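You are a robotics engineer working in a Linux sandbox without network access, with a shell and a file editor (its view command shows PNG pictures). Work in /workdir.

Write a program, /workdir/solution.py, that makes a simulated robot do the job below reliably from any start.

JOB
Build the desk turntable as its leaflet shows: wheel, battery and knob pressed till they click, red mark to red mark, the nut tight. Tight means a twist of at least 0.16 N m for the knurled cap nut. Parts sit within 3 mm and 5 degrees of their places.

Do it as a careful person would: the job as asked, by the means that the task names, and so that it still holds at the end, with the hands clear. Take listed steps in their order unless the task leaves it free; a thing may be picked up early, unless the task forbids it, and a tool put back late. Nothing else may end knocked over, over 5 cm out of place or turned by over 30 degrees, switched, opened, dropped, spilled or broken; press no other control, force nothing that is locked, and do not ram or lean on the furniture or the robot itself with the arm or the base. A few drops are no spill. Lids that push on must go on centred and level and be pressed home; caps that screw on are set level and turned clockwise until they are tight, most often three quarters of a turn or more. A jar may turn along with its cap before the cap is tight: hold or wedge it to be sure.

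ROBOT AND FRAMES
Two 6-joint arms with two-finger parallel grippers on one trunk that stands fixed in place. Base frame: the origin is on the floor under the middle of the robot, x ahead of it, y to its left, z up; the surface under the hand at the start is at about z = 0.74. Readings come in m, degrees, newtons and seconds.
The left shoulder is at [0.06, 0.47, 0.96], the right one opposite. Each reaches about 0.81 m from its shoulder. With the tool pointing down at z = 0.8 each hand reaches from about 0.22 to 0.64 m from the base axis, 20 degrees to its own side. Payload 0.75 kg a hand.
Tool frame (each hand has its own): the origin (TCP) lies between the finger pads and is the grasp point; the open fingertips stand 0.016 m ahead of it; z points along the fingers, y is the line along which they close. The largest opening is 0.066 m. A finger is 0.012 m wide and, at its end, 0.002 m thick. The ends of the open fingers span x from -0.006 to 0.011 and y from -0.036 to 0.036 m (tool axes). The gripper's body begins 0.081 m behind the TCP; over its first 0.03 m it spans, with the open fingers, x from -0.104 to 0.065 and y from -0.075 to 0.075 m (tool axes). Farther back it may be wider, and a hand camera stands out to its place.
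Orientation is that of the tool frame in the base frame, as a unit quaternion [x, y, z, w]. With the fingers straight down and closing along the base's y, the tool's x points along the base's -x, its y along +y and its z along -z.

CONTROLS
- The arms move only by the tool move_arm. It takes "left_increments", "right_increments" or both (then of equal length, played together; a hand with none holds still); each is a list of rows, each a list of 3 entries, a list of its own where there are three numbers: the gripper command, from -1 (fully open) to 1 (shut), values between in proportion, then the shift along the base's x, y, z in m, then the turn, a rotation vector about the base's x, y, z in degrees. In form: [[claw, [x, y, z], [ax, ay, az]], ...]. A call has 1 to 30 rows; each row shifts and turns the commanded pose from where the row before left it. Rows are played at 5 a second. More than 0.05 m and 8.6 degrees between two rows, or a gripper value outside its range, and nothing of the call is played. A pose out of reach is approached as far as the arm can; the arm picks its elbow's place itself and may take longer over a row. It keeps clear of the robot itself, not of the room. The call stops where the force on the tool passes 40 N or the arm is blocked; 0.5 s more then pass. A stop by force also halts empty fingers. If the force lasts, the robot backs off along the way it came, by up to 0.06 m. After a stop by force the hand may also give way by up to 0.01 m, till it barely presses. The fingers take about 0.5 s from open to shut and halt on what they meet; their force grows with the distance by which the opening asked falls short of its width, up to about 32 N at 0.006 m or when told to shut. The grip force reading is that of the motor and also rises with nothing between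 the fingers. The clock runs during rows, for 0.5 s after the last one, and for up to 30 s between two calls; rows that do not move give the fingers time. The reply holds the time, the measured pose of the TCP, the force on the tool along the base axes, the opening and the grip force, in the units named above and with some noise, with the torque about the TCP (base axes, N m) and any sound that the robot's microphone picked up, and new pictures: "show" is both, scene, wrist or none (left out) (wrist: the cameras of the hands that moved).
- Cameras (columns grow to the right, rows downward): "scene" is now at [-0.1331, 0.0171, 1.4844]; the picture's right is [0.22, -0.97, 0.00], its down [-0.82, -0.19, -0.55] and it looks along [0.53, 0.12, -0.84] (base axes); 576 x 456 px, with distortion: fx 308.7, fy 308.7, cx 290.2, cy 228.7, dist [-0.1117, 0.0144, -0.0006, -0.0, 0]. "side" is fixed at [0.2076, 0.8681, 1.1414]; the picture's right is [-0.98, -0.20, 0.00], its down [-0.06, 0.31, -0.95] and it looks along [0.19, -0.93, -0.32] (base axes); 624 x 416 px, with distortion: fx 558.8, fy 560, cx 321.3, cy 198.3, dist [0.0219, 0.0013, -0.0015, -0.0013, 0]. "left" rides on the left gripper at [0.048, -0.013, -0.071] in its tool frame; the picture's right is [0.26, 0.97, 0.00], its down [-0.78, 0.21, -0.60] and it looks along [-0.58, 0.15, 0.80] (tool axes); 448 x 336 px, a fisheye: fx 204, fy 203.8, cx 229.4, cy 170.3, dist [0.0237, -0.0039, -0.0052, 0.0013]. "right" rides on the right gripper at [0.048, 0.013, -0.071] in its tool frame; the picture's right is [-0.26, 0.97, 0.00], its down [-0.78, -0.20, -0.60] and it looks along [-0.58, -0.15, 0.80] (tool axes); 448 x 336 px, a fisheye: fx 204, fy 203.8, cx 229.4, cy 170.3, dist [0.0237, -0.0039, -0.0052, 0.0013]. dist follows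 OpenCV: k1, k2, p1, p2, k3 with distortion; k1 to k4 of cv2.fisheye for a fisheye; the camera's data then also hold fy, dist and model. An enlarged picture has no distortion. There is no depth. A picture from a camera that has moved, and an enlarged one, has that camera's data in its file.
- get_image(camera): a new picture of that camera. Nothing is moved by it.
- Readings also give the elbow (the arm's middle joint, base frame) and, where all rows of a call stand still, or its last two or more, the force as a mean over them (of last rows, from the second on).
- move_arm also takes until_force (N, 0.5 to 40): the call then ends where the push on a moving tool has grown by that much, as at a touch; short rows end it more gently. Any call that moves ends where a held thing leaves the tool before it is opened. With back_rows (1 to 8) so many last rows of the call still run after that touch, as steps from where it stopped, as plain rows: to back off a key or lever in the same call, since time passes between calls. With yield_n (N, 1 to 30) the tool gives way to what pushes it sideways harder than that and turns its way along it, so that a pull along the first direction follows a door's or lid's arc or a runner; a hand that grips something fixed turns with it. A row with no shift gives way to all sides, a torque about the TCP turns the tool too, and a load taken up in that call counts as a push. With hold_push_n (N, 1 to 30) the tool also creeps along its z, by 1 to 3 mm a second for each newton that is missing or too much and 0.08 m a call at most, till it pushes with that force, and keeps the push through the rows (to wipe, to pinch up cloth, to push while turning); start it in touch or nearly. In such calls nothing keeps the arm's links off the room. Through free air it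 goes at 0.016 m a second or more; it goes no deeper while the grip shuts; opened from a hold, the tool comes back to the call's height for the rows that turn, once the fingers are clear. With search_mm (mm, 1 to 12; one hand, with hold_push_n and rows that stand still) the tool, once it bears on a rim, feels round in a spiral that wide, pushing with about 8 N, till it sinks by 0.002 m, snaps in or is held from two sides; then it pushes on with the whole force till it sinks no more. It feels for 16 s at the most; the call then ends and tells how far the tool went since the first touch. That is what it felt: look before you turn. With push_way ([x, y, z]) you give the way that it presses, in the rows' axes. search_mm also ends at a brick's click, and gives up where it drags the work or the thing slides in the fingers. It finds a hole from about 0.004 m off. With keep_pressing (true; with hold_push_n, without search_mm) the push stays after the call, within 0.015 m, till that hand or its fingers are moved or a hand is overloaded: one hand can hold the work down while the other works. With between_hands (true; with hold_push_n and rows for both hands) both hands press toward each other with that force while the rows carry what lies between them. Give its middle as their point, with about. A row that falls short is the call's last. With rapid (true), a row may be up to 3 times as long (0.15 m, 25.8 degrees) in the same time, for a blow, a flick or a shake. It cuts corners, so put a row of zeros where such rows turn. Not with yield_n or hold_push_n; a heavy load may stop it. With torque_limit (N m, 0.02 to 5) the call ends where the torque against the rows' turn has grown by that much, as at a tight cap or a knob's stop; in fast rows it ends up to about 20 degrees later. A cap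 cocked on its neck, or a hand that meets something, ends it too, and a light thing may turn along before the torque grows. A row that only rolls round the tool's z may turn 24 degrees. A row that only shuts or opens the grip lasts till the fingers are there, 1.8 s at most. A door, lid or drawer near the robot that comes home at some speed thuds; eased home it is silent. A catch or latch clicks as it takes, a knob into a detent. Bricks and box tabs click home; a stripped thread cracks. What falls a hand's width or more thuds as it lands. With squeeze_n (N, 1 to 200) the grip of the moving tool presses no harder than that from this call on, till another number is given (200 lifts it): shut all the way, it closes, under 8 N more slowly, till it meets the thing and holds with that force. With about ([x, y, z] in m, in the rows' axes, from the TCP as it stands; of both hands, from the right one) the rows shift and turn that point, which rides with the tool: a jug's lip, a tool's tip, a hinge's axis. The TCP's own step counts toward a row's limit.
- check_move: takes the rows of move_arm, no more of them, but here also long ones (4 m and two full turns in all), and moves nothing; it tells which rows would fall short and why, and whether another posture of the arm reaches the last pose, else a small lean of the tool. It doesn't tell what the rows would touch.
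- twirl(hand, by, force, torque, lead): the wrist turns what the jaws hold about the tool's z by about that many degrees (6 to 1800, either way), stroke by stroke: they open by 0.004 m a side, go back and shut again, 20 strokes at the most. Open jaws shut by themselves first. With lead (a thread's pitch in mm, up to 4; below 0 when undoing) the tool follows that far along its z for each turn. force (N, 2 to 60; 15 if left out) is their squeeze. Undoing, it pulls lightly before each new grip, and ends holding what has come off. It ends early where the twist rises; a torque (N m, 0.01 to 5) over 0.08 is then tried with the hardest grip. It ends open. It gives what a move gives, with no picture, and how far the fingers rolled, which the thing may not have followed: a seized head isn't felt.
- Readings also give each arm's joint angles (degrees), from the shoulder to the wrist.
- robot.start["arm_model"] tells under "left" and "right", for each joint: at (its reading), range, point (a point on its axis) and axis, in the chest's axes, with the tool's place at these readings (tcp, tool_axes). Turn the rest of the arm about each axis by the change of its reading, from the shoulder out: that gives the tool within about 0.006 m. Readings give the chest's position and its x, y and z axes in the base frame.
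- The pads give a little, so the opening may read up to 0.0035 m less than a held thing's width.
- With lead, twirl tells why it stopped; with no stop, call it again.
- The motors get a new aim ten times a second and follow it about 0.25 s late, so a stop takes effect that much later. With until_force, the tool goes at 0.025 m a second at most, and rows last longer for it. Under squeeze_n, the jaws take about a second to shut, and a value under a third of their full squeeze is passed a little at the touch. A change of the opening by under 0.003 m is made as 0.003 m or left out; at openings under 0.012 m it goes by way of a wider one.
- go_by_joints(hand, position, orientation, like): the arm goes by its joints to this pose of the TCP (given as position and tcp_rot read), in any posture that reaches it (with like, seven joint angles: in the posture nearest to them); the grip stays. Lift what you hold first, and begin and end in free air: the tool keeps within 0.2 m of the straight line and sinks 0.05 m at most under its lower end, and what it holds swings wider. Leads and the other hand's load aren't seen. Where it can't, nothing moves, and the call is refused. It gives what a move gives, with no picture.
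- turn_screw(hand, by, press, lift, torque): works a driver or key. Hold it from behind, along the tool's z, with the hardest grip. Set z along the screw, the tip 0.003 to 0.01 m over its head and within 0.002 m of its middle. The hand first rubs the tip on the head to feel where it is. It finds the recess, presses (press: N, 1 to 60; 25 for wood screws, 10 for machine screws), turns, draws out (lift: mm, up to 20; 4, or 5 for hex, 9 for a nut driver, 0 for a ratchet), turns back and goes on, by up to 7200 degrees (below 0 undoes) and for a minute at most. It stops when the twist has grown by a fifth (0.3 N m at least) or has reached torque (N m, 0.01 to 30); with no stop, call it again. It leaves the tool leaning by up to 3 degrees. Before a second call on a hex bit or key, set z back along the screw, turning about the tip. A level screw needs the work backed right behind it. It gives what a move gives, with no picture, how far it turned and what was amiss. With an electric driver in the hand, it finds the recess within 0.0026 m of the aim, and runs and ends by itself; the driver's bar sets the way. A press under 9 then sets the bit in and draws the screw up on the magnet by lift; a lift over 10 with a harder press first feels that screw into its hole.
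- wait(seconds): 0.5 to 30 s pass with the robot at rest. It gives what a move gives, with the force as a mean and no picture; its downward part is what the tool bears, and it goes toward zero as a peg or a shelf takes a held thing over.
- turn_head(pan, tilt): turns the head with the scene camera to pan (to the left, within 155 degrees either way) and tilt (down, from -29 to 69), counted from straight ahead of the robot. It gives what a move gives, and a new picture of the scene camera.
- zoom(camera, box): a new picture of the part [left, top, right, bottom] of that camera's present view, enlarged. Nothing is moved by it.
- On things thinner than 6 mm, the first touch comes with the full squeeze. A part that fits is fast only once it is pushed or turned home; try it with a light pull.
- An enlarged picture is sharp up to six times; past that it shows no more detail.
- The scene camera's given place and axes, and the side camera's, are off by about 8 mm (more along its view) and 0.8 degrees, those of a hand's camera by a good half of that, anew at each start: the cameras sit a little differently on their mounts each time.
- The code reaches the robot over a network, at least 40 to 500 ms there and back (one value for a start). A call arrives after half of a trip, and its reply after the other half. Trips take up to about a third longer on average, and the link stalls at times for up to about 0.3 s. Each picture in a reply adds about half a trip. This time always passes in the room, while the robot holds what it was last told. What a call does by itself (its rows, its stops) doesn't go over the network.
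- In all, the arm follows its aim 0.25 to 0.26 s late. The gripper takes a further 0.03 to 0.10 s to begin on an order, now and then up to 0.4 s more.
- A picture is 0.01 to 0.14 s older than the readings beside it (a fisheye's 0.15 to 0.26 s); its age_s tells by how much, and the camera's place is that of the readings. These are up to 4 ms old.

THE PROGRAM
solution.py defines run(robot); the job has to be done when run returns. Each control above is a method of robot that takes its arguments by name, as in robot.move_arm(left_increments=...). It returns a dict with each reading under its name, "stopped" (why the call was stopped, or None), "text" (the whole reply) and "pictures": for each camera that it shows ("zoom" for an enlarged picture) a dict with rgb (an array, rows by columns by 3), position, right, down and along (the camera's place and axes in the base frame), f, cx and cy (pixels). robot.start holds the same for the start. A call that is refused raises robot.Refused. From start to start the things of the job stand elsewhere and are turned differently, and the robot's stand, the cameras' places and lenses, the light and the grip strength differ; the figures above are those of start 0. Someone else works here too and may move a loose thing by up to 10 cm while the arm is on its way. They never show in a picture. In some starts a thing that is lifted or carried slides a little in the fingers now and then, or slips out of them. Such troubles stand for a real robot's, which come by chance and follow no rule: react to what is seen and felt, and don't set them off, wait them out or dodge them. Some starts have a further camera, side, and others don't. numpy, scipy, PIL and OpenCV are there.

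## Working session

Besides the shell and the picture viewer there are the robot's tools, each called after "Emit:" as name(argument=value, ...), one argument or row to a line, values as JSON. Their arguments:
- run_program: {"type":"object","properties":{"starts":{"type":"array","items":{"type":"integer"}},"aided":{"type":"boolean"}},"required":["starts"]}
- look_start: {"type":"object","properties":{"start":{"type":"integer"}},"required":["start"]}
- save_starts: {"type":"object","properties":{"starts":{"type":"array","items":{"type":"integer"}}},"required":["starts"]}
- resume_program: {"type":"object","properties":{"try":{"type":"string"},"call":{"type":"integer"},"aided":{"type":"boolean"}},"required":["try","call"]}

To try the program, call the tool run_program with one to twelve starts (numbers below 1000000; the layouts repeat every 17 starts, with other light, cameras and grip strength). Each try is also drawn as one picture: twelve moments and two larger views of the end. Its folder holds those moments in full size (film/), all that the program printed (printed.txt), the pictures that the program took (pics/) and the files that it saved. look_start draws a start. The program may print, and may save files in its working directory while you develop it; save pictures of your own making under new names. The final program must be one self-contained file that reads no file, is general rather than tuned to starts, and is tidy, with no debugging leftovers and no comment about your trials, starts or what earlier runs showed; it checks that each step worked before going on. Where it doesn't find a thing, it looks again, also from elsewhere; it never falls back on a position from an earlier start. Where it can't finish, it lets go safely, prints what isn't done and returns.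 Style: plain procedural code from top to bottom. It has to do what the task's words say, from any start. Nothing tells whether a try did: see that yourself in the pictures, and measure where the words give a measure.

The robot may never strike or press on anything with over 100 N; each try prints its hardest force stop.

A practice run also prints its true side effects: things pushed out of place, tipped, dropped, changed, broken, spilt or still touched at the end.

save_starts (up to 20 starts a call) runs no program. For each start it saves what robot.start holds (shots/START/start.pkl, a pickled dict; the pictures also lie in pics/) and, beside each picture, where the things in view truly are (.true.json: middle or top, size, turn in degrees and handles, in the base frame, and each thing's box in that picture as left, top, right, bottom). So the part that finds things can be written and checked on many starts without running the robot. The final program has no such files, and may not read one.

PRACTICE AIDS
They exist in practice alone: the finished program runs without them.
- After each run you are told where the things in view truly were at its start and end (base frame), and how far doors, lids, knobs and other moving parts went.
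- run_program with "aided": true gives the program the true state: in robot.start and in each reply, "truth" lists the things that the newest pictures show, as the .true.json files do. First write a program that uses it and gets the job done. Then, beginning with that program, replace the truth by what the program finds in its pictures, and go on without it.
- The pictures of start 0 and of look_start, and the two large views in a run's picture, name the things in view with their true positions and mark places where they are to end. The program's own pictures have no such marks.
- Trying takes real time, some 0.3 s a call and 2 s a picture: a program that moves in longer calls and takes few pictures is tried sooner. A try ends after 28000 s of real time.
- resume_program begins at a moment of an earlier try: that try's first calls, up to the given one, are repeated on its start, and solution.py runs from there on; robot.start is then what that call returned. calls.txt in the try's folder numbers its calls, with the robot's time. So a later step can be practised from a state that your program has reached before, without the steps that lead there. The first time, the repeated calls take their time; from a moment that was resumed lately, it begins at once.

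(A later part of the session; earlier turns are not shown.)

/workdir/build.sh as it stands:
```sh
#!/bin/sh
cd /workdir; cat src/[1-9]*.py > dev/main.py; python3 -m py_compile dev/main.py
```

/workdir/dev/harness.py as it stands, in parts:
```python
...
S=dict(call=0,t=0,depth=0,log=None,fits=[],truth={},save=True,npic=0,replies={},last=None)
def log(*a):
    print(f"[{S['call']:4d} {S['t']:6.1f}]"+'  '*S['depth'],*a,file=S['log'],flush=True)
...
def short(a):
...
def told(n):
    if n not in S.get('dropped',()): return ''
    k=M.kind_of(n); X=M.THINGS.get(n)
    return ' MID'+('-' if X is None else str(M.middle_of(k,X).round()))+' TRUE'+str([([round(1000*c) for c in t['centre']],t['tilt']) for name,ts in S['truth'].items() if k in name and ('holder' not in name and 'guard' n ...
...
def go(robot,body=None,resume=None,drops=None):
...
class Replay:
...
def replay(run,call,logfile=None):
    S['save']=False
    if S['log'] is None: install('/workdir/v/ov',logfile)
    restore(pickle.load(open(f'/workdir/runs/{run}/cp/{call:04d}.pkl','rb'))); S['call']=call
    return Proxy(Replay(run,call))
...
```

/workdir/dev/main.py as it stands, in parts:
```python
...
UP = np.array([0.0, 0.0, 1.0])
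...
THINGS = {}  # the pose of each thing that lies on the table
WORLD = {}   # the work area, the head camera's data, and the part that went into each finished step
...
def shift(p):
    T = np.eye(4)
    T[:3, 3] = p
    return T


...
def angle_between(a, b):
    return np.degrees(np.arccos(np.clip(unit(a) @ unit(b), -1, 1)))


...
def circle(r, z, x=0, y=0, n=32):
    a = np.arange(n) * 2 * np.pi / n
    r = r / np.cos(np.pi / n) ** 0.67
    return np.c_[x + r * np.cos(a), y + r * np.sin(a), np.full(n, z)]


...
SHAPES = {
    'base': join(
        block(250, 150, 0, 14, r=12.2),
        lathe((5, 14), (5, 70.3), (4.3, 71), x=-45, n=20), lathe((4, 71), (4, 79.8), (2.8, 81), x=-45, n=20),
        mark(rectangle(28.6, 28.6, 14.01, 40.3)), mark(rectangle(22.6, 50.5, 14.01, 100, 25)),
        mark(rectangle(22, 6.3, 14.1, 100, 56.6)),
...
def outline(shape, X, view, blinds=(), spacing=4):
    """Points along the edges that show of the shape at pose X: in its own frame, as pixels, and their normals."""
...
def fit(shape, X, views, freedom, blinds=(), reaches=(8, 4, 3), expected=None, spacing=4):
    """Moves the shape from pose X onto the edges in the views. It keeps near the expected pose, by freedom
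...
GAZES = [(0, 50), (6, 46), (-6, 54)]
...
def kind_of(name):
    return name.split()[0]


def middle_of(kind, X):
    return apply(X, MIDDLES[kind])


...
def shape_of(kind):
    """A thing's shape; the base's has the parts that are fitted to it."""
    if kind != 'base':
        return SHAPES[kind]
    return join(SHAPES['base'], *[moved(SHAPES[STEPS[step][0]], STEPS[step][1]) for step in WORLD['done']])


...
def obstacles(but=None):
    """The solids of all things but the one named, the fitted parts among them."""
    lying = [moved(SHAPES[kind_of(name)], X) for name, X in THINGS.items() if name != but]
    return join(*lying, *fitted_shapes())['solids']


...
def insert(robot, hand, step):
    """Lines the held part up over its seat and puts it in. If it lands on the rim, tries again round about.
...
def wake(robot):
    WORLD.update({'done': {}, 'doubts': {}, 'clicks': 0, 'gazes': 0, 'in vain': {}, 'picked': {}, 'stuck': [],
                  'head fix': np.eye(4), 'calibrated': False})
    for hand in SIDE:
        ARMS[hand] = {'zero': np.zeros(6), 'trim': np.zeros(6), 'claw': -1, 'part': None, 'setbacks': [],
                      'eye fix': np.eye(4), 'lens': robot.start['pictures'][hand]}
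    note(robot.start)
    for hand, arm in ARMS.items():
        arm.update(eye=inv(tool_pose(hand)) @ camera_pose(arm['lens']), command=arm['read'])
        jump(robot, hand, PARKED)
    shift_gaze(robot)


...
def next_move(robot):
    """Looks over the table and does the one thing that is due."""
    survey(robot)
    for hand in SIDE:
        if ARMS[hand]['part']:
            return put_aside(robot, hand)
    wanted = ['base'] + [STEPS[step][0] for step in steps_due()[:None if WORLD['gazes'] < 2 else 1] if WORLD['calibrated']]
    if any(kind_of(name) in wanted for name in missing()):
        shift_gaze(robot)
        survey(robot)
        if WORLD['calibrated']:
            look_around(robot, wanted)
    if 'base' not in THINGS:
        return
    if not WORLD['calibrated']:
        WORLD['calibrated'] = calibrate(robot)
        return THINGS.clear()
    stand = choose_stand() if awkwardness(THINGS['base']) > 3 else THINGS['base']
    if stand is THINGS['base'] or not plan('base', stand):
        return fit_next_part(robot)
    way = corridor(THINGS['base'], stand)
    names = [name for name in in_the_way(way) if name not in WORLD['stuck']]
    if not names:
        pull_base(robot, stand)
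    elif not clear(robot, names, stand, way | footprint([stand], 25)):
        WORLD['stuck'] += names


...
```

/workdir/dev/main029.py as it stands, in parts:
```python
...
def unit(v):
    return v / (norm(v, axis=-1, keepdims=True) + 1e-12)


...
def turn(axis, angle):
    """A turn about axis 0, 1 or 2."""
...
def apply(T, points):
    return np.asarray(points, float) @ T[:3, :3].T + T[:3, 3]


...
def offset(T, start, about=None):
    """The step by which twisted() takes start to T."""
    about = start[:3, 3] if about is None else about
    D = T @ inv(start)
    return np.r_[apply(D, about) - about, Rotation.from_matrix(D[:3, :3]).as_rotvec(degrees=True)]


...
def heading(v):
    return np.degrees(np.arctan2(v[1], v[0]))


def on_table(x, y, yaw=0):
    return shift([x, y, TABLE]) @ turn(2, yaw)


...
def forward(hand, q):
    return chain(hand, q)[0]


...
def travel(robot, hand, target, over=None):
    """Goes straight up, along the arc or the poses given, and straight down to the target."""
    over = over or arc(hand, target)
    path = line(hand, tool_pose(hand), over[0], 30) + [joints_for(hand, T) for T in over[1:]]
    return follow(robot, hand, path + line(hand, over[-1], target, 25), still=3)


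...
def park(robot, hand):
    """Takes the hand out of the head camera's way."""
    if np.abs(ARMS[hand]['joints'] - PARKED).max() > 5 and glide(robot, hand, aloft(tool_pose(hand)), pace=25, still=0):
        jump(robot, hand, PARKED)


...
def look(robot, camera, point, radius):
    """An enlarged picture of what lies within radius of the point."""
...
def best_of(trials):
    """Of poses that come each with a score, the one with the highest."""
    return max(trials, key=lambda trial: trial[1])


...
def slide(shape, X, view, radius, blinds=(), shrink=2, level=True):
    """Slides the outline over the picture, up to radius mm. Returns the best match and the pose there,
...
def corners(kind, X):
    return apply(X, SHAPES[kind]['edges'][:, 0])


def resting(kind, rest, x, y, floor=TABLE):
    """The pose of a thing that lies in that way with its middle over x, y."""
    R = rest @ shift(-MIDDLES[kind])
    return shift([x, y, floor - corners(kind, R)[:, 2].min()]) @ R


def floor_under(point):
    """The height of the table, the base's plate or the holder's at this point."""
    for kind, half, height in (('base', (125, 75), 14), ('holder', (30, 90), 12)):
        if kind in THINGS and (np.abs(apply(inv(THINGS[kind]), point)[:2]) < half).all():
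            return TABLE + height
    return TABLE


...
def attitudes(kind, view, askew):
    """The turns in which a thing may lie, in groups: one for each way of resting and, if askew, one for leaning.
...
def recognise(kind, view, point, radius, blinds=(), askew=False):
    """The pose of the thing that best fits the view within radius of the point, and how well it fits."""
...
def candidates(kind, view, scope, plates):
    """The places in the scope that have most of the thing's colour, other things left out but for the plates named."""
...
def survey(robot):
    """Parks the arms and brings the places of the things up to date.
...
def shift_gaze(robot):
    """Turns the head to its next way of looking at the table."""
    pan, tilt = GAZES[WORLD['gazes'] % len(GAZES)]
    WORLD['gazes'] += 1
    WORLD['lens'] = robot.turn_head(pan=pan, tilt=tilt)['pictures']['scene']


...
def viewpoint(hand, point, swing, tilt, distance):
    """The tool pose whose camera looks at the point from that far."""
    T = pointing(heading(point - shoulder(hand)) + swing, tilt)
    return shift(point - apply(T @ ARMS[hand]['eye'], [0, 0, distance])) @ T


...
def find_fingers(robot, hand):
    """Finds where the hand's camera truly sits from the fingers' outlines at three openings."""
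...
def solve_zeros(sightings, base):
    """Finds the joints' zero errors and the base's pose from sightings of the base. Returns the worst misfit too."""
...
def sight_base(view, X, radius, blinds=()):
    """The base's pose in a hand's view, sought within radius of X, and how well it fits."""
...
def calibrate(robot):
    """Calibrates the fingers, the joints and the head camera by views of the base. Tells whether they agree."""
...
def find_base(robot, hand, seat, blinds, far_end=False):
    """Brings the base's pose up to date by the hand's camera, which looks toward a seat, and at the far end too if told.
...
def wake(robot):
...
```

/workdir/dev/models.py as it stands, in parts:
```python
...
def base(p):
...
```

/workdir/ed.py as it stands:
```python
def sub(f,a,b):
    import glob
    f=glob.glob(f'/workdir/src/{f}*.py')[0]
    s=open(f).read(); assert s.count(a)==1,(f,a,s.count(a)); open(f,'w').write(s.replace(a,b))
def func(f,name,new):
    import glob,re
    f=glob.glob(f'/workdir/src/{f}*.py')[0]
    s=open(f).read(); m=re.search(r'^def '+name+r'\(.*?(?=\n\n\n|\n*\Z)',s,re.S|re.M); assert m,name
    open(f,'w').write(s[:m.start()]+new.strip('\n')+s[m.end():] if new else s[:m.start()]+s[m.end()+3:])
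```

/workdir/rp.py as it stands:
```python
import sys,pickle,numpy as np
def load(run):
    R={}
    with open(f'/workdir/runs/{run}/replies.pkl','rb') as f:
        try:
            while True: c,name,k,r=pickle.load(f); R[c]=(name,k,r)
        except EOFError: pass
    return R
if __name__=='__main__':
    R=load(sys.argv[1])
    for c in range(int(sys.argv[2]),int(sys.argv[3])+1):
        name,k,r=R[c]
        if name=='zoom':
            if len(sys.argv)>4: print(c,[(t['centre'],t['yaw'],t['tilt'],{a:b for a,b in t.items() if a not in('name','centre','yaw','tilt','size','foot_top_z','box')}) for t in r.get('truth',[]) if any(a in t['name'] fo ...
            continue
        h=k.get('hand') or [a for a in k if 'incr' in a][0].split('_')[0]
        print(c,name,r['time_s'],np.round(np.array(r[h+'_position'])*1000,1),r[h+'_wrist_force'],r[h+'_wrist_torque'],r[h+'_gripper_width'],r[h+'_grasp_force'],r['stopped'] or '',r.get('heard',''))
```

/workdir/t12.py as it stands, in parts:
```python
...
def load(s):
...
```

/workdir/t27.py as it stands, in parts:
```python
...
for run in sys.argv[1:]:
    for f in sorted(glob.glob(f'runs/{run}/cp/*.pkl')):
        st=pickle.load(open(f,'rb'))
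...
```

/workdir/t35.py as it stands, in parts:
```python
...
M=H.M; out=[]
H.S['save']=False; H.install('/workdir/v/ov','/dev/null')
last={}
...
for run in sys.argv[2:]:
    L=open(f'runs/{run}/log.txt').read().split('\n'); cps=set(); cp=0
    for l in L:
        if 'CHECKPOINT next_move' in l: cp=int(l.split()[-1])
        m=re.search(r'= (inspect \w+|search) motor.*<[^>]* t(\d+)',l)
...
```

```bash
cd /workdir && cat > t37.py <<'E'
import sys,pickle,glob; sys.path.insert(0,'dev')
import harness as H, numpy as np, cv2
import main as M
from main import *
np.set_printoptions(precision=2,suppress=True)
run=sys.argv[1]; R=H.Replay(run,0)
for c,(n,k,r) in R.R.items():
    if n=='turn_head':
        p=r['pictures']['scene']; print(c,k,np.array(p['position'])*1000,np.array(p['along']),p['f'],[l for l in r['text'].split('\n') if 'head' in l])
E
python3 t37.py 029_start79; python3 t37.py 029_start87 | head -8;  for r in 029_start79 029_start87 028_start72 028_start76 028_start79; do grep -E "= search (base|holder|knob|nut|battery)" runs/$r/log.txt | grep "<" | sed -E 's/^\[ *([0-9]+).*search (...)[^<]*<([^ ]*) t.*/\1\2:\3/' | tr '\n' ' ' | cut -c1-900; echo; grep turn_head runs/$r/calls.txt | cut -d' ' -f1 | tr '\n' ' '; echo; done
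```

```text
3 {'pan': 0, 'tilt': 50} [-116.3   -0.1 1485.3] [ 0.64  0.   -0.77] 344.0 ['head pan, tilt: [0.0, 50.1]']
397 {'pan': 6, 'tilt': 46} [-112.     9.7 1492.2] [ 0.69  0.07 -0.72] 344.0 ['head pan, tilt: [5.9, 45.9]']
456 {'pan': -6, 'tilt': 54} [-121.6   -9.  1479.3] [ 0.59 -0.06 -0.81] 344.0 ['head pan, tilt: [-5.9, 53.9]']
3 {'pan': 0, 'tilt': 50} [-123.4   -0.1 1493.9] [ 0.64 -0.   -0.77] 341.5 ['head pan, tilt: [-0.1, 50.1]']
234 {'pan': 6, 'tilt': 46} [-119.8    9.  1499.9] [ 0.69  0.07 -0.72] 341.5 ['head pan, tilt: [5.9, 46.1]']
273 {'pan': -6, 'tilt': 54} [-128.1   -8.2 1488.5] [ 0.59 -0.06 -0.81] 341.5 ['head pan, tilt: [-6.0, 53.9]']
312 {'pan': 0, 'tilt': 50} [-123.2   -0.1 1494.1] [ 0.64 -0.   -0.77] 341.5 ['head pan, tilt: [-0.1, 50.0]']
323 {'pan': 6, 'tilt': 46} [-119.6    9.2 1500.1] [ 0.69  0.07 -0.72] 341.5 ['head pan, tilt: [6.0, 46.0]']
412 {'pan': -6, 'tilt': 54} [-128.2   -8.1 1488.4] [ 0.58 -0.06 -0.81] 341.5 ['head pan, tilt: [-5.9, 54.0]']
6bas:578.1,2.7,731.4 8hol:546.3,196.0,739.8 10bat:296.9,-331.3,749.7 12kno:391.5,-211.4,739.9 18nut:450.2,18.5,739.9 33bas:586.0,-35.8,739.1 35hol:546.2,195.9,739.8 37bat:296.8,-331.3,749.7 39kno:391.5,-211.4,739.9 45nut:450.2,18.4,740.0 81bas:579.5,-38.1,739.2 83hol:532.1,192.1,739.4 85bat:296.7,-341.0,750.0 87kno:388.6,-218.4,739.9 93nut:440.8,13.0,740.0 144nut:417.2,222.0,739.9 159bas:370.9,-22.3,739.4 266hol:532.0,192.1,739.6 325nut:417.1,222.1,739.9 400bas:378.1,-21.2,733.5 403bat:299.6,-339.1,750.0 404nut:419.9,223.8,739.9 453bas:377.5,-21.1,734.3 459bas:377.9,-24.7,727.3 463bat:294.0,-342.6,750.2 490bas:377.9,-24.6,727.4 519bas:378.2,-24.6,726.9 520nut:414.3,220.9,739.7 651bas:376.1,-7.2,726.6 

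3 397 456 
6bas:531.4,-13.4,741.0 8hol:521.6,193.7,740.3 10bat:455.6,-286.2,751.4 12kno:377.7,-170.9,740.0 18nut:297.7,-266.2,740.1 54bas:533.1,-12.6,739.0 56hol:526.7,194.5,739.5 58bat:451.3,-282.5,750.4 60kno:375.4,-167.0,739.9 66nut:294.2,-260.4,739.9 

3 234 273 312 323 412 
6bas:585.9,17.7,737.9 8hol:542.5,193.9,739.3 10bat:458.4,-160.1,750.3 12kno:333.0,-163.3,739.9 18nut:419.9,-202.3,739.9 54bas:564.6,7.7,738.5 56hol:522.7,184.3,739.1 58bat:438.9,-169.5,750.7 60kno:313.9,-172.0,739.9 66nut:400.7,-212.0,739.9 150bat:446.2,-173.2,750.6 186bas:341.1,12.3,738.6 576bas:339.7,15.1,737.9 629bas:339.5,15.1,738.3 

3 
6bas:542.6,-93.9,739.7 8hol:523.1,115.2,738.5 10bat:366.7,-73.8,751.0 12kno:381.3,-146.0,739.9 18nut:341.5,-6.5,739.9 54bas:546.0,-72.5,739.3 56hol:523.9,136.1,739.1 58bat:369.1,-56.1,751.0 60kno:384.8,-127.6,739.9 66nut:343.3,10.8,739.9 82bat:275.2,2.2,750.7 133nut:340.3,0.7,739.9 164bas:444.1,-107.4,739.4 

3 317 324 331 338 345 352 359 366 373 380 387 394 401 408 415 422 429 
6bas:577.7,2.8,732.1 8hol:546.8,196.3,739.6 10bat:296.9,-331.3,750.0 12kno:391.8,-211.4,739.9 18nut:450.3,18.5,739.9 54bas:562.8,2.7,739.7 56hol:532.2,197.8,739.8 58bat:295.0,-347.2,750.7 60kno:388.2,-220.6,739.9 66nut:440.6,17.3,739.9 117nut:440.9,16.0,740.0 148bas:383.2,2.1,740.1 1119bas:383.6,1.3,739.5 

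3 280 323 351 516 565 615 665 713 762 812 864 915 969 1022 1072 1122 1174 1227 1278 1329 1381 
```

```bash
cd /workdir && cat > t38.py <<'E'
import sys,pickle,glob; sys.path.insert(0,'dev')
import harness as H, numpy as np, cv2
import main as M
from main import *
np.set_printoptions(precision=1,suppress=True)
ims=[]
for run,cp,name in [('029_start79',0,'base'),('029_start79',646,'base'),('029_start79',495,'platter'),('029_start84',0,'base')]:
    cp=min([int(f[-8:-4]) for f in glob.glob(f'runs/{run}/cp/*.pkl')],key=lambda c:abs(c-cp))
    rb=H.replay(run,cp,'/dev/null')
    class Stop(BaseException): pass
    r0=M.recognise
    def r(kind,view,point,radius,*a):
        X,q=r0(kind,view,point,radius,*a)
        if kind==name and radius==8:
            im=view['image'].clip(0,255).astype('u1')
            for u in outline(shape_of(kind),X,view,(),4)[1]: cv2.circle(im,(int(u[0]*16),int(u[1]*16)),8,(255,0,255),-1,cv2.LINE_AA,4)
            ims.append(cv2.resize(im,(576,454))); print(run,cp,H.short(X),round(q,2))
            ray=middle_of(kind,X)-view['camera'][:3,3]; Y=shift(ray*(740-X[2,3])/ray[2])@X
            Z,q=fit(shape_of(kind),Y,[view],(6,6,0.05,0.1,0.1,10),obstacles(),(8,4,3)); print('   ',H.short(Y),H.short(Z),round(q,2))
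            raise Stop
        return X,q
    M.recognise=r
    try: M.next_move(rb)
    except Stop: pass
    M.recognise=r0
cv2.imwrite('v/a.png',np.vstack([np.hstack(ims[:2]),np.hstack(ims[2:])])[...,::-1])
E
python3 t38.py; python3 rp.py 029_start79 650 652 base | head -2 | cut -c1-100
```

```text
029_start79 3 <578.1,2.7,731.4 t1.7 y-83> 0.74
    <569.7,2.7,740.0 t1.7 y-83> <569.9,3.6,739.9 t1.9 y-83> 0.59
029_start79 646 <376.1,-7.2,726.6 t1.0 y-74> 0.71
    <366.4,-7.4,740.0 t1.0 y-74> <365.8,-6.0,739.9 t1.0 y-74> 0.58
029_start79 495 <555.3,-215.0,720.8 t1.5 y-122> 0.62
    <537.3,-209.9,740.0 t1.5 y-122> <537.8,-208.7,740.0 t1.4 y-100> 0.48
029_start84 3 <538.1,-26.2,749.5 t1.1 y-86> 0.77
    <547.0,-26.5,740.0 t1.1 y-86> <546.7,-26.0,740.1 t1.5 y-86> 0.58
650 [([0.366, -0.004, 0.781], -75.0, 0, {})]
651 [([0.366, -0.004, 0.781], -75.0, 0, {})]
```

View /workdir/v/a.png

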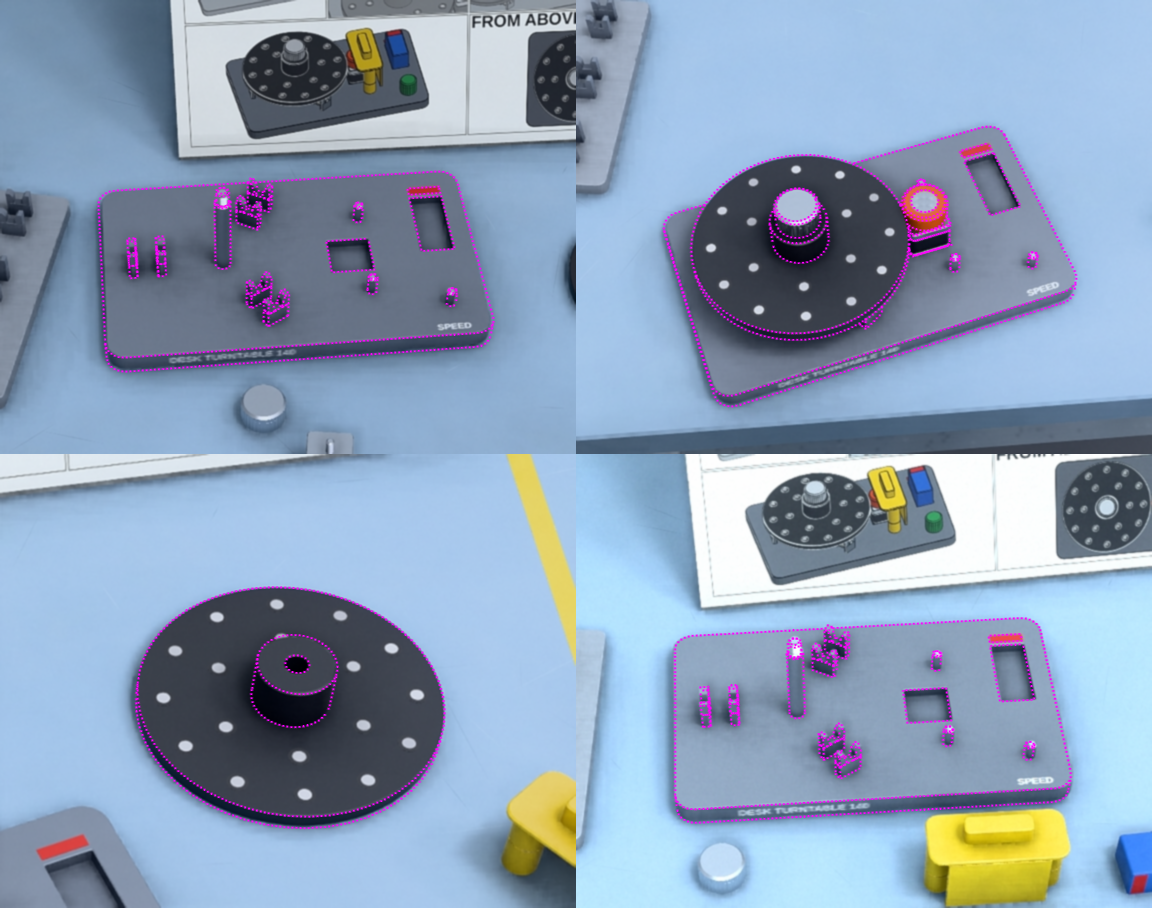

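```bash
cd /workdir && cat > solution.py <<'E'
import sys; sys.path.insert(0,'/workdir/dev')
import harness as H, numpy as np
M=H.M
def body(robot):
    M.wake(robot); M.survey(robot); X0=M.THINGS['base']
    for k in range(7):
        o=''
        for rad in (130,170):
            v=M.look(robot,'scene',M.middle_of('base',X0),rad)
            X=M.slide(M.SHAPES['base'],X0,v,25,(),3)[1]
            X,q=M.fit(M.SHAPES['base'],X,[v],(30,30,30,2,2,5),(),(12,8,8,4,3,3)); o+=f' {H.short(X)} {q:.2f}'
        print(M.GAZES[(M.WORLD['gazes']-1)%3],o); M.shift_gaze(robot)
def run(robot): H.go(robot,body)
E
```

```text
(no output)
```

Emit:
run_program(
  starts=[79],
  aided=true,
)

```text
start 79: the program ran to its end; ended at 42 s after 39 calls; force stops 0; side effects: none; picture: runs/030_start79/film.png
truly, at the start (base frame, m): turntable base middle [0.56, -0.001, 0.781], turned -83.0 degrees; roller middle [0.66, 0.229, 0.751], turned 49.0 degrees; roller middle [0.317, 0.052, 0.752], turned 121.0 degrees; roller middle [0.331, 0.254, 0.752], turned 121.0 degrees; brass bearing middle [0.371, 0.198, 0.754], turned -178.0 degrees; stepper motor middle [0.392, -0.026, 0.76], turned 177.0 degrees; dotted platter middle [0.556, -0.26, 0.755], turned -98.0 degrees; wheel guard middle [0.416, -0.32, 0.768], turned -51.0 degrees; drive wheel middle [0.35, 0.15, 0.747], turned -5.0 degrees; knurled cap nut middle [0.439, 0.015, 0.748], turned -173.0 degrees; battery pack middle [0.302, -0.339, 0.751], turned -138.0 degrees; speed knob middle [0.385, -0.223, 0.75], turned -57.0 degrees; roller holder middle [0.531, 0.195, 0.756], turned -98.0 degrees; white plug middle [0.346, -0.429, 0.746], turned 0.0 degrees; white plug middle [0.3, -0.429, 0.746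], turned 0.0 degrees; green plug middle [0.405, -0.429, 0.745], turned 0.0 degrees
truly, at the end (base frame, m): turntable base middle [0.56, -0.001, 0.781], turned -83.0 degrees; roller middle [0.66, 0.229, 0.751], turned 49.0 degrees; roller middle [0.317, 0.052, 0.752], turned 121.0 degrees; roller middle [0.331, 0.254, 0.752], turned 121.0 degrees; brass bearing middle [0.371, 0.198, 0.754], turned -178.0 degrees; stepper motor middle [0.392, -0.026, 0.76], turned 177.0 degrees; dotted platter middle [0.556, -0.26, 0.755], turned -98.0 degrees; wheel guard middle [0.416, -0.32, 0.768], turned -51.0 degrees; drive wheel middle [0.35, 0.15, 0.747], turned -5.0 degrees; knurled cap nut middle [0.439, 0.015, 0.748], turned -173.0 degrees; battery pack middle [0.302, -0.339, 0.751], turned -138.0 degrees; speed knob middle [0.385, -0.223, 0.75], turned -57.0 degrees; white plug middle [0.3, -0.429, 0.746], turned 0.0 degrees; white lead middle [0.323, -0.544, 0.743]; white plug middle [0.346, -0.429, 0.746], turned 0.0 degrees; green plug middle [0.405, -0.429, 0.745], turned 0.0 degrees
(0, 50)  <586.3,2.5,722.8 t1.3 y-84> 0.84 <586.8,2.4,722.4 t1.3 y-84> 0.83
(6, 46)  <586.8,6.9,722.1 t1.3 y-84> 0.81 <586.9,6.9,722.0 t1.4 y-84> 0.83
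(-6, 54)  <585.5,-1.6,723.5 t1.3 y-84> 0.83 <585.9,-1.7,723.0 t1.3 y-84> 0.82
(0, 50)  <586.3,2.5,722.9 t1.3 y-84> 0.84 <586.9,2.5,722.2 t1.3 y-84> 0.83
(6, 46)  <586.4,7.1,722.4 t1.3 y-84> 0.82 <587.0,6.9,721.9 t1.3 y-84> 0.83
(-6, 54)  <585.6,-1.7,723.4 t1.3 y-84> 0.83 <585.6,-1.7,723.4 t1.3 y-84> 0.83
(0, 50)  <586.4,2.6,722.7 t1.3 y-84> 0.83 <586.9,2.5,722.3 t1.3 y-84> 0.83
done 0 cpu 8 calls 39 t 42.0 real 45
```

```bash
cd /workdir && grep -E "search guard|inspect guard|look_around|audit|check_seat|find_base" runs/029_start79/log.txt | awk '{n=substr($0,2,4)+0; if(n>=690) print}' | sed -E 's/^\[ *([0-9]+) +([0-9]+)\.[0-9]\] */\1 /' | cut -c1-110 | head -24; python3 rp.py 029_start79 701 701 guard | head -1 | cut -c1-100
```

```text
698 = search guard . . -> None  <488.4,-195.5,720.6 t1.2 y-90>
706 = search guard . . -> None  <487.9,-195.4,721.0 t0.7 y-90>
713 = search guard . . -> None  <487.7,-195.2,721.4 t1.2 y-90>
720 = search guard . . -> None  <488.5,-195.6,720.5 t0.7 y-90>
728 = search guard . . -> None  <489.3,-195.8,719.7 t1.3 y-90>
736 = search guard . . -> None  <488.4,-195.5,720.7 t1.2 y-90>
744 = search guard . . -> None  <488.1,-195.4,721.0 t1.2 y-90>
752 = search guard . . -> None  <487.7,-195.4,721.3 t0.8 y-90>
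759 = search guard . . -> None  <488.4,-195.5,720.6 t0.8 y-90>
767 = search guard . . -> None  <488.4,-195.5,720.6 t1.2 y-90>
775 = search guard . . -> None  <488.7,-195.7,720.2 t0.8 y-90>
783 = search guard . . -> None  <488.2,-195.5,720.8 t0.7 y-90>
791 = search guard . . -> None  <488.2,-195.4,720.8 t1.2 y-90>
799 = search guard . . -> None  <488.1,-195.4,720.9 t1.2 y-90>
807 = search guard . . -> None  <488.4,-195.5,720.6 t0.8 y-90>
815 = search guard . . -> None  <488.2,-195.5,720.8 t0.8 y-90>
701 [([0.472, -0.194, 0.768], -90.0, 0, {})]
```

```bash
cd /workdir && cat > e4.py <<'E'
from ed import *
func(5,'recognise','''def recognise(kind, view, point, radius, blinds=(), askew=False):
    """The pose of the thing that best fits the view within radius of the point, and how well it fits.
    The head's camera is too far off to tell heights, so what it sees is put on its floor."""
    shape, eye = shape_of(kind), view['camera'][:3, 3]
    shrink = int(np.clip(SIZES[kind] * view['f'] / norm(point - eye) / 12, 1, 5))
    reaches = 3 * shrink + 2, 2 * shrink + 1, 3
    floors = {TABLE} if SIZES[kind] > 90 else {TABLE, floor_under(point + unit(eye - point) * 10), floor_under(point)}
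    trials = []
    for rests, rarity, tilt in attitudes(kind, view, askew):
        found = []
        for rest, floor in product(rests, floors):
            height = middle_of(kind, resting(kind, rest, 0, 0, floor))[2]
            x, y, _ = point + (eye - point) * (height - point[2]) / (eye - point)[2]
            match, X = slide(shape, resting(kind, rest, x, y, floor), view, radius, blinds, shrink)
            doubt = rarity + 0.1 * (len(floors) > 1 and floor != floor_under(middle_of(kind, X)))
            found.append((match - doubt, doubt, floor, X))
        for _, doubt, floor, X in sorted(found, key=lambda trial: -trial[0])[:4 if tilt == 1 else 16]:
            X, quality = fit(shape, X, [view], (6, 6, min(tilt, 6), tilt, tilt, 10), blinds, reaches, None, min(shrink + 1, 4))
            ray, gap = middle_of(kind, X) - eye, corners(kind, X)[:, 2].min() - floor
            if view['source'] == 'scene' and (tilt == 1 or gap < 0):
                X = shift(-ray * gap / ray[2]) @ X
            trials.append((X, quality - doubt))
    return best_of(trials)
''')
func(7,'sight_base','''def sight_base(view, X):
    """The base's pose in a view from a camera whose place is uncertain, sought near X, and how well it fits."""
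    trials = []
    for depth, yaw in ((0, 0), (0, -5), (0, 5), (20, 0), (-20, 0)):
        start = shift(view['camera'][:3, 2] * depth) @ X @ turn(2, yaw)
        start = slide(SHAPES['base'], start, view, 50, (), 4, level=False)[1]
        trials.append(fit(SHAPES['base'], start, [view], (30, 30, 30, 5, 5, 5), (), (16, 12, 8, 4, 3, 3)))
    return best_of(trials)
''')
func(7,'calibrate','''def calibrate(robot):
    """Calibrates the fingers, the joints and the head camera by views of the base.
    Tells whether the views agree, which they don't if the base is moved meanwhile."""
    seen, sightings = THINGS['base'], []
    before = sight_base(look(robot, 'scene', apply(seen, 14 * UP), 150), seen)[0]
    for hand in SIDE:
        ARMS[hand]['zero'] = np.zeros(6)
    for hand in SIDE:
        for k, (swing, tilt, distance) in enumerate([(0, 10, 350), (-35, 15, 290), (0, 25, 360), (35, 15, 290)]):
            centre = apply(THINGS['base'], 14 * UP)
            travel(robot, hand, viewpoint(hand, centre, swing, tilt, distance))
            if k == 0 and find_fingers(robot, hand) < 0.7:
                return False
            view = look(robot, hand, centre, 170)
            X, quality = sight_base(view, THINGS['base'])
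            sightings.append((hand, ARMS[hand]['joints'], inv(X) @ view['tool']))
            if quality < 0.55 or solve_zeros(sightings, seen) > 4:
                return False
        park(robot, hand)
    view = look(robot, 'scene', apply(seen, 14 * UP), 150)
    X, quality = sight_base(view, seen)
    if quality < 0.55 or norm((X - before)[:2, 3]) > 10:
        return False
    WORLD['head fix'] = inv(view['given']) @ THINGS['base'] @ inv(X) @ view['camera']
    return True
''')
func(7,'solve_zeros','''def solve_zeros(sightings, base):
    """Finds the joints' zero errors and the base's pose from sightings of the base, and keeps them if they agree.
    Returns the worst misfit."""
    def misfits(x):
        zeros, X = {'left': x[:6], 'right': x[6:12]}, on_table(*x[12:15]) @ shift(UP * x[15])
        errors = [offset(forward(hand, q + zeros[hand]) @ FLANGE, X @ tool) for hand, q, tool in sightings]
        priors = np.r_[x[:12] / np.tile([1, 1, 1, 4, 4, 4], 2), (x[12:14] - base[:2, 3]) / 12, x[15] / 2]
        return np.r_[np.ravel(np.array(errors) * [1, 1, 1, 4, 4, 4]), priors]

    result = least_squares(misfits, np.r_[np.zeros(12), base[:2, 3], heading(base[:, 0]), 0])
    misfit = np.abs(result.fun[:6 * len(sightings)]).max()
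    if misfit <= 4:
        ARMS['left']['zero'], ARMS['right']['zero'] = result.x[:6], result.x[6:12]
        THINGS['base'] = on_table(*result.x[12:15]) @ shift(UP * result.x[15])
    return misfit
''')
func(8,'find_base','''def find_base(robot, hand, seat, blinds, far_end=False):
    """Brings the base's pose up to date by the hand's camera, which looks toward a seat, and at the far end too if told.
    Returns the view of the seat, or None if the base is not there."""
    shape, X, spots = shape_of('base'), THINGS['base'], [seat[:3, 3] * [0.7, 0.7, 0]] + [[70, 0, 0]] * far_end
    views = [look(robot, hand, apply(X, spot + 20 * UP), 110) for spot in spots]
    trials = []
    for radius, yaw in ((0, 0), (8, 0), (30, 0), (30, -5), (30, 5)):
        start = slide(shape, X @ turn(2, yaw), views[-1], radius, blinds, 4)[1] if radius else X
        level = on_table(*start[:2, 3], heading(start[:, 0]))
        trials.append(fit(shape, start, views, (4, 4, 3, 0.3, 0.3, 2), blinds, (12, 8, 4, 3, 3)[not radius:], level))
        if trials[-1][1] > 0.6:
            break
    X, quality = best_of(trials)
    if quality < 0.45 or abs(X[2, 3] - TABLE) > 8:
        return None
    THINGS['base'] = X
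    return views[0]
''')
E
python3 e4.py; grep -n "misfit" runs/02[3479]*/log.txt | head -2; for r in runs/027_start* runs/029_start*; do grep "solve_zeros" $r/log.txt | sed -E 's/.*> ([0-9.]+)\) .*/\1/' | tr '\n' ' '; echo; done | cut -c1-100
```

```text
0.09 0.61 0.87 0.87 0.87 0.91 1.16 1.23 
0.07 0.06 0.45 0.55 0.66 0.66 0.71 0.75 1.42 
0.08 0.83 1.30 1.68 1.67 1.71 1.76 1.80 
0.12 0.87 1.18 1.26 1.25 1.29 1.29 1.29 
0.08 0.76 1.03 1.33 1.34 1.33 1.34 1.32 
0.08 0.84 1.03 1.00 1.04 1.08 1.13 1.49 
0.09 0.53 0.85 0.93 0.09 0.58 0.71 1.00 0.98 1.02 1.00 1.01 
0.09 0.89 0.99 1.06 1.08 1.17 1.21 1.60 
0.06 0.49 0.57 0.84 0.85 0.91 1.01 1.04 
0.11 0.53 0.74 1.03 1.01 1.02 1.01 1.01 
0.07 0.64 0.85 1.12 1.14 1.13 1.14 1.35 
0.05 0.05 0.89 1.10 1.12 1.13 1.16 1.15 1.43 
0.07 0.69 1.13 1.48 1.48 1.53 1.60 1.64 
0.09 0.40 0.55 0.88 0.87 0.96 0.93 0.94 
0.09 0.78 0.84 1.11 1.15 1.33 1.40 1.57 
0.10 0.05 0.76 1.29 1.40 1.41 1.47 1.57 1.57 
0.08 0.70 0.81 1.08 1.09 1.14 1.19 1.19 
0.10 0.69 0.82 0.84 0.84 0.94 0.97 1.69 
0.07 12.30 
0.03 0.64 0.68 0.74 0.75 0.77 0.77 1.13 
```

```bash
cd /workdir && cat > e5.py <<'E'
from ed import *
sub(7,'''    before = sight_base(look(robot, 'scene', apply(seen, 14 * UP), 150), seen)[0]
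''','')
sub(7,'''    if quality < 0.55 or norm((X - before)[:2, 3]) > 10:
''','''    if quality < 0.55 or angle_between((X - view['camera'])[:3, 3], (seen - view['camera'])[:3, 3]) > 0.6:
''')
E
python3 e5.py && ./build.sh && cat > t39.py <<'E'
# replay the calibration and the survey after it; compare the head's places with the truth
import sys,pickle,glob,time; sys.path.insert(0,'dev')
import harness as H, numpy as np
import main as M
from main import *
N={'turntable base':'base','roller holder':'holder','brass bearing':'bearing','stepper motor':'motor','dotted platter':'platter','wheel guard':'guard','drive wheel':'wheel','knurled cap nut':'nut','battery pack':'battery','speed knob':'knob','roller':'roller'}
for run in sys.argv[1:]:
    run=run.split('/')[-1]
    L=open(f'runs/{run}/log.txt').read().split('\n'); cp=0
    for l in L:
        if 'CHECKPOINT next_move' in l: cp=int(l.split()[-1])
        if '= calibrate' in l and 'True' in l: break
    rb=H.replay(run,cp,'/dev/null'); WORLD.setdefault('picked',{}); H.S['truth']={}
    t=time.time()
    try: M.next_move(rb); ok=WORLD['calibrated']; M.survey(rb)
    except BaseException as e: print(run,repr(e)); continue
    o=[]
    for n,X in THINGS.items():
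        k=kind_of(n); ts=[t for a,b in N.items() if b==k for t in H.S['truth'].get(a,[])]
        if ts: o.append(min((norm((middle_of(k,X)-1000*np.array(t['centre']))[:2]),k) for t in ts))
    old=pickle.load(open(sorted(glob.glob(f'runs/{run}/cp/*.pkl'))[-1],'rb'))[2]['head fix']
    print(run,ok,offset(WORLD['head fix'],np.eye(4)),'old',offset(old,np.eye(4)),len(THINGS),'err mean %.1f'%np.mean([e for e,_ in o]),'max %.1f %s'%max(o),round(time.time()-t))
E
python3 t39.py runs/029_start{72,76,78,79,84,85,87} runs/027_start*
```

```text
029_start72 True [ -7.3  -2.1 -15.5  -1.    1.    0. ] old [ -7.3  -2.2 -15.4  -1.    1.    0. ] 13 err mean 19.3 max 210.4 motor 15
029_start76 True [ 1.5  2.2  1.3  0.2 -1.2 -0.4] old [ 1.3  2.3  1.5  0.2 -1.2 -0.4] 13 err mean 1.1 max 2.0 roller 14
029_start78 True [-8.7 -0.5 12.  -0.  -0.6 -0. ] old [-8.5 -0.6 11.8 -0.  -0.6 -0. ] 13 err mean 4.1 max 5.3 motor 14
029_start79 StopIteration('diverged at 57: go_by_joints vs zoom')
029_start84 True [-2.  -0.3 17.9 -0.3 -0.2  0.3] old [-1.9 -0.5 17.6 -0.3 -0.2  0.3] 13 err mean 3.3 max 4.4 platter 20
029_start85 True [ -2.2  10.3 -21.    0.2   0.1  -0. ] old [ -2.5  10.4 -20.8   0.2   0.1  -0. ] 13 err mean 7.8 max 9.9 platter 21
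029_start87 StopIteration('diverged at 67: zoom vs move_arm')
027_start68 True [ -2.1   7.1 -24.9   0.1   0.1   0.3] old [ -4.1   7.8 -24.2   0.1   0.2   0.3] 9 err mean 8.1 max 9.7 platter 22
027_start70 True [-7.1  0.4  1.3 -0.3  0.1  0.7] old [-7.1  0.4  1.4 -0.3  0.1  0.7] 13 err mean 5.9 max 9.9 platter 21
027_start72 StopIteration('diverged at 21: zoom vs move_arm')
027_start73 True [ 0.  11.5 -1.1  0.3 -1.2  0.2] old [-0.1 11.4 -1.1  0.3 -1.2  0.2] 13 err mean 4.6 max 6.1 platter 20
027_start74 True [-1.  -2.9 -0.8 -0.8  0.1 -0.4] old [-0.8 -3.  -0.9 -0.8  0.1 -0.4] 13 err mean 3.4 max 5.1 platter 21
027_start75 StopIteration('diverged at 19: zoom vs move_arm')
027_start76 True [ 3.3  1.9  1.   0.2 -1.4 -0.5] old [ 3.3  1.9  1.   0.2 -1.4 -0.5] 13 err mean 1.4 max 2.5 roller 21
027_start78 True [-9.2 -0.6 11.7 -0.  -0.6  0. ] old [-9.  -0.7 11.6 -0.  -0.6 -0. ] 13 err mean 4.3 max 5.2 motor 22
027_start79 True [ -4.9  -5.  -28.6  -0.7   0.3  -1.4] old [ -6.2  -4.3 -27.9  -0.7   0.4  -1.3] 13 err mean 3.2 max 4.3 platter 22
027_start81 True [  5.2  -0.8 -12.8  -0.   -0.8  -1.6] old [  4.9  -0.7 -12.6  -0.   -0.8  -1.7] 13 err mean 5.9 max 9.6 roller 22
027_start82 True [ 7.6  6.1  2.  -0.1 -0.2 -0.8] old [ 7.5  6.1  1.9 -0.1 -0.2 -0.8] 13 err mean 9.6 max 13.1 roller 22
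027_start83 True [ 0.8  0.1 10.8 -0.8 -0.2  0.4] old [ 1.3 -0.1 10.8 -0.8 -0.2  0.4] 13 err mean 0.8 max 2.5 platter 20
```

```bash
cd /workdir && grep "search motor" runs/029_start72/log.txt | head -3 | cut -c1-120; grep "survey" runs/027_start68/log.txt | head -3 | cut -c1-120; grep -B1 -A3 "search motor" runs/029_start72/log.txt | sed -n 6,11p | cut -c1-120; W=150 ./dl 029_start72 0 400 | grep -v "= pick\| pick ->" | head -30
```

```text
[  14    5.3] = search motor . . -> None  <364.7,11.0,739.7 t0.6 y1>
[  62   68.3] = search motor . . -> None  <556.6,-32.0,754.0 t1.8 y-1>
[ 118  171.7] = search motor . . -> None  <346.2,3.9,739.9 t0.9 y1>
[  18    4.7] = survey  -> None  missing []
[  74   68.2] = survey  -> None  missing ['roller 1', 'roller 2', 'roller 3', 'nut']
[  83   83.3] = survey  -> None  missing ['nut']
--
[  61   68.3] = search bearing . . -> None  <305.6,173.6,739.9 t0.3 y4>
[  62   68.3] = search motor . . -> None  <556.6,-32.0,754.0 t1.8 y-1>
[  63   68.3] = search roller 1 . . -> None  <439.9,241.9,751.9 t89.5 y45>
[  64   68.3] = search roller 2 . . -> None  <620.0,178.5,752.2 t89.7 y-31>
[  65   68.3] = search roller 3 . . -> None  <492.0,169.4,763.8 t89.6 y46>
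106 pick  
127 DROP motor 1 11 <346,8,797 t9 y-89>
134 search motor . .  <346,4,740 t0 y-5> MID[347. 4. 760.] TRUE[([349, 3, 760], 0)]
136 inspect motor -> 2.64 [[0.78]] <347,6,740 t2 y-5> MID[347. 5. 761.] TRUE[([349, 3, 760], 0)]
143 DROP motor 2 11 <345,5,813 t9 y-94>
150 search motor . .  <327,-16,739 t2 y51> MID[327. -17. 760.] TRUE[([329, -18, 760], 0)]
152 inspect motor -> 1.45 [[0.71]] <327,-16,740 t2 y50> MID[327. -17. 761.] TRUE[([329, -18, 760], 0)]
221 plan roller 2  
244 plan roller 2  
244 make_room roller 2 <-20,-43,29 t90 y-60>
270 inspect motor -> 3.10 [[0.78]] <456,-273,740 t2 y30> MID[ 456. -274. 761.] TRUE[([457, -275, 760], 0)]
308 DROP bearing 1 9 <304,170,807 t2 y128>
315 search bearing . .  <305,173,739 t0 y5> MID[305. 173. 753.] TRUE[([306, 172, 754], 0)]
317 inspect bearing -> 0.89 [[0.91, 0.75]] <305,172,740 t0 y1> MID[305. 172. 754.] TRUE[([306, 172, 754], 0)]
376 audit 
394 DROP platter 10 14 <428,-12,880 t15 y-150>
400 search platter . .  None MID- TRUE[([471, -57, 770], 0)]
```

```bash
cd /workdir && cat > e6.py <<'E'
from ed import *
sub(5,'''    trials = []
    for point in np.unique(candidates(kind, view, scope, ()) + candidates(kind, view, scope, ('base', 'holder')), axis=0):''','''    plates, trials = ('base', 'holder') if askew else ('holder',), []
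    for point in np.unique(candidates(kind, view, scope, ()) + candidates(kind, view, scope, plates), axis=0):''')
E
python3 e6.py; ./build.sh; python3 st.py 029 | cut -c1-250; for r in 72 76 78 84 85; do echo == $r; W=120 ./dl 029_start$r 0 2000 | grep -v " pick ->\|inspect\|search.*<" | cut -c1-90| tr '\n' ';' | cut -c1-1100; echo; done
```

```text
== 72
106 pick  ;127 DROP motor 1 11 <346,8,797 t9 y-89>;143 DROP motor 2 11 <345,5,813 t9 y-94>;221 plan roller 2  ;244 plan roller 2  ;244 make_room roller 2 <-20,-43,29 t90 y-60>;308 DROP bearing 1 9 <304,170,807 t2 y128>;376 audit ;394 DROP platter 10 14 <428,-12,880 t15 y-150>;400 search platter . .  None MID- TRUE[([471, -57, 770], 0)];404 look_around ;406 search platter . .  None MID- TRUE[([471, -57, 770], 0)];543 << move_arm stopped in row 22 (left hand): the torque grew by the amount asked; ;673 DROP battery 10 10 <430,-34,797 t6 y-65>;680 search battery . .  None MID- TRUE[([434, -39, 767], 9)];684 look_around ;705 audit ;

== 76
84 pick  ;98 DROP motor 4 8 <340,-229,815 t1 y-147>;248 DROP motor 9 13 <449,-156,828 t1 y-143>;255 search motor . .  None MID- TRUE[([478, -120, 769], 90)];259 look_around ;324 DROP bearing 12 16 <406,-29,876 t19 y106>;377 audit ;401 DROP platter 4 11 <517,-254,849 t1 y-171>;503 << move_arm stopped in row 22 (right hand): the torque grew by the amount asked; ;594 audit ;

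== 78
234 DROP motor 8 12 <398,130,812 t2 y138>;241 plan motor  ;241 make_room motor <40,0,7 t0 y0>;247 plan motor None  ;247 pick  ;251 plan motor  ;251 make_room motor <40,0,7 t0 y0>;255 plan motor None  ;255 pick  ;259 plan motor  ;259 make_room motor <40,0,7 t0 y0>;263 plan motor None  ;263 pick  ;267 plan motor  ;267 make_room motor <40,0,7 t0 y0>;271 plan motor None  ;271 pick  ;275 plan motor  ;275 make_room motor <40,0,7 t0 y0>;277 plan motor  ;292 make_room motor <40,0,7 t0 y0>;294 plan motor  ;299 make_room motor <40,0,7 t0 y0>;301 plan motor  ;306 make_room motor <40,0,7 t0 y0>;310 plan motor None  ;310 pick  ;314 plan motor  ;314 make_room motor <40,0,7 t0 y0>;330 DROP motor 18 30 <449,98,811 t4 y108>;337 plan motor  ;337 make_room motor <40,0,7 t0 y0>;436 audit ;454 DROP bearing 10 15 <339,17,860 t6 y95>;532 audit ;552 DROP platter 11 12 <350,-40,874 t3 y-147>;660 << move_arm stopped in row 23 (right hand): the torque grew by the amount asked; ;773 DROP battery 2 8 <490,-232,820 t3 y-56>;802 audit ;

== 84
125 DROP bearing 6 16 <367,-87,819 t2 y-156>;278 DROP motor 4 16 <322,45,822 t14 y-142>;298 DROP motor 2 27 <349,38,808 t5 y35>;410 audit ;429 DROP platter 4 12 <498,-247,839 t2 y-175>;501 << move_arm None hand out of reach, approached as far as the arm can: row 5 (row 5: jo;505 << move_arm None hand out of reach, approached as far as the arm can: row 3 (row 3: jo;506 << move_arm None hand out of reach, approached as far as the arm can: row 1 (row 1: jo;507 << move_arm None hand out of reach, approached as far as the arm can: row 1 (row 1: jo;508 << move_arm None hand out of reach, approached as far as the arm can: row 1 (row 1: jo;509 << move_arm None hand out of reach, approached as far as the arm can: row 1 (row 1: jo;510 << move_arm None hand out of reach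, approached as far as the arm can: row 1 (row 1: jo;510 insert  ;511 << move_arm None hand out of reach, approached as far as the arm can: row 1 (row 1: jo;592 << move_arm stopped in row 22 (right hand): the torque grew by the amount asked; ;688 DROP battery 10 10 <374,-230,796 t1 y-75>;719 audit ;

== 85
75 DROP battery 21 22 <300,-184,799 t6 y121>;121 DROP bearing 5 9 <364,229,812 t1 y143>;138 DROP motor 1 14 <394,73,796 t5 y106>;162 pick  ;177 DROP motor 4 13 <375,-23,814 t8 y-164>;362 audit ;383 DROP platter 8 12 <410,11,879 t23 y-166>;479 << move_arm stopped in row 23 (left hand): the torque grew by the amount asked; ;584 audit ;
Traceback (most recent call last):
  File "/workdir/st.py", line 12, in <module>
    if m:=re.search(r'= find_base .*\[\[(.*?)\]\]',l): B.append(float(m[1].split(',')[-1]))
                                                                ~~~~~^^^^^^^^^^^^^^^^^^^^^
ValueError: could not convert string to float: ' [0.82'
```

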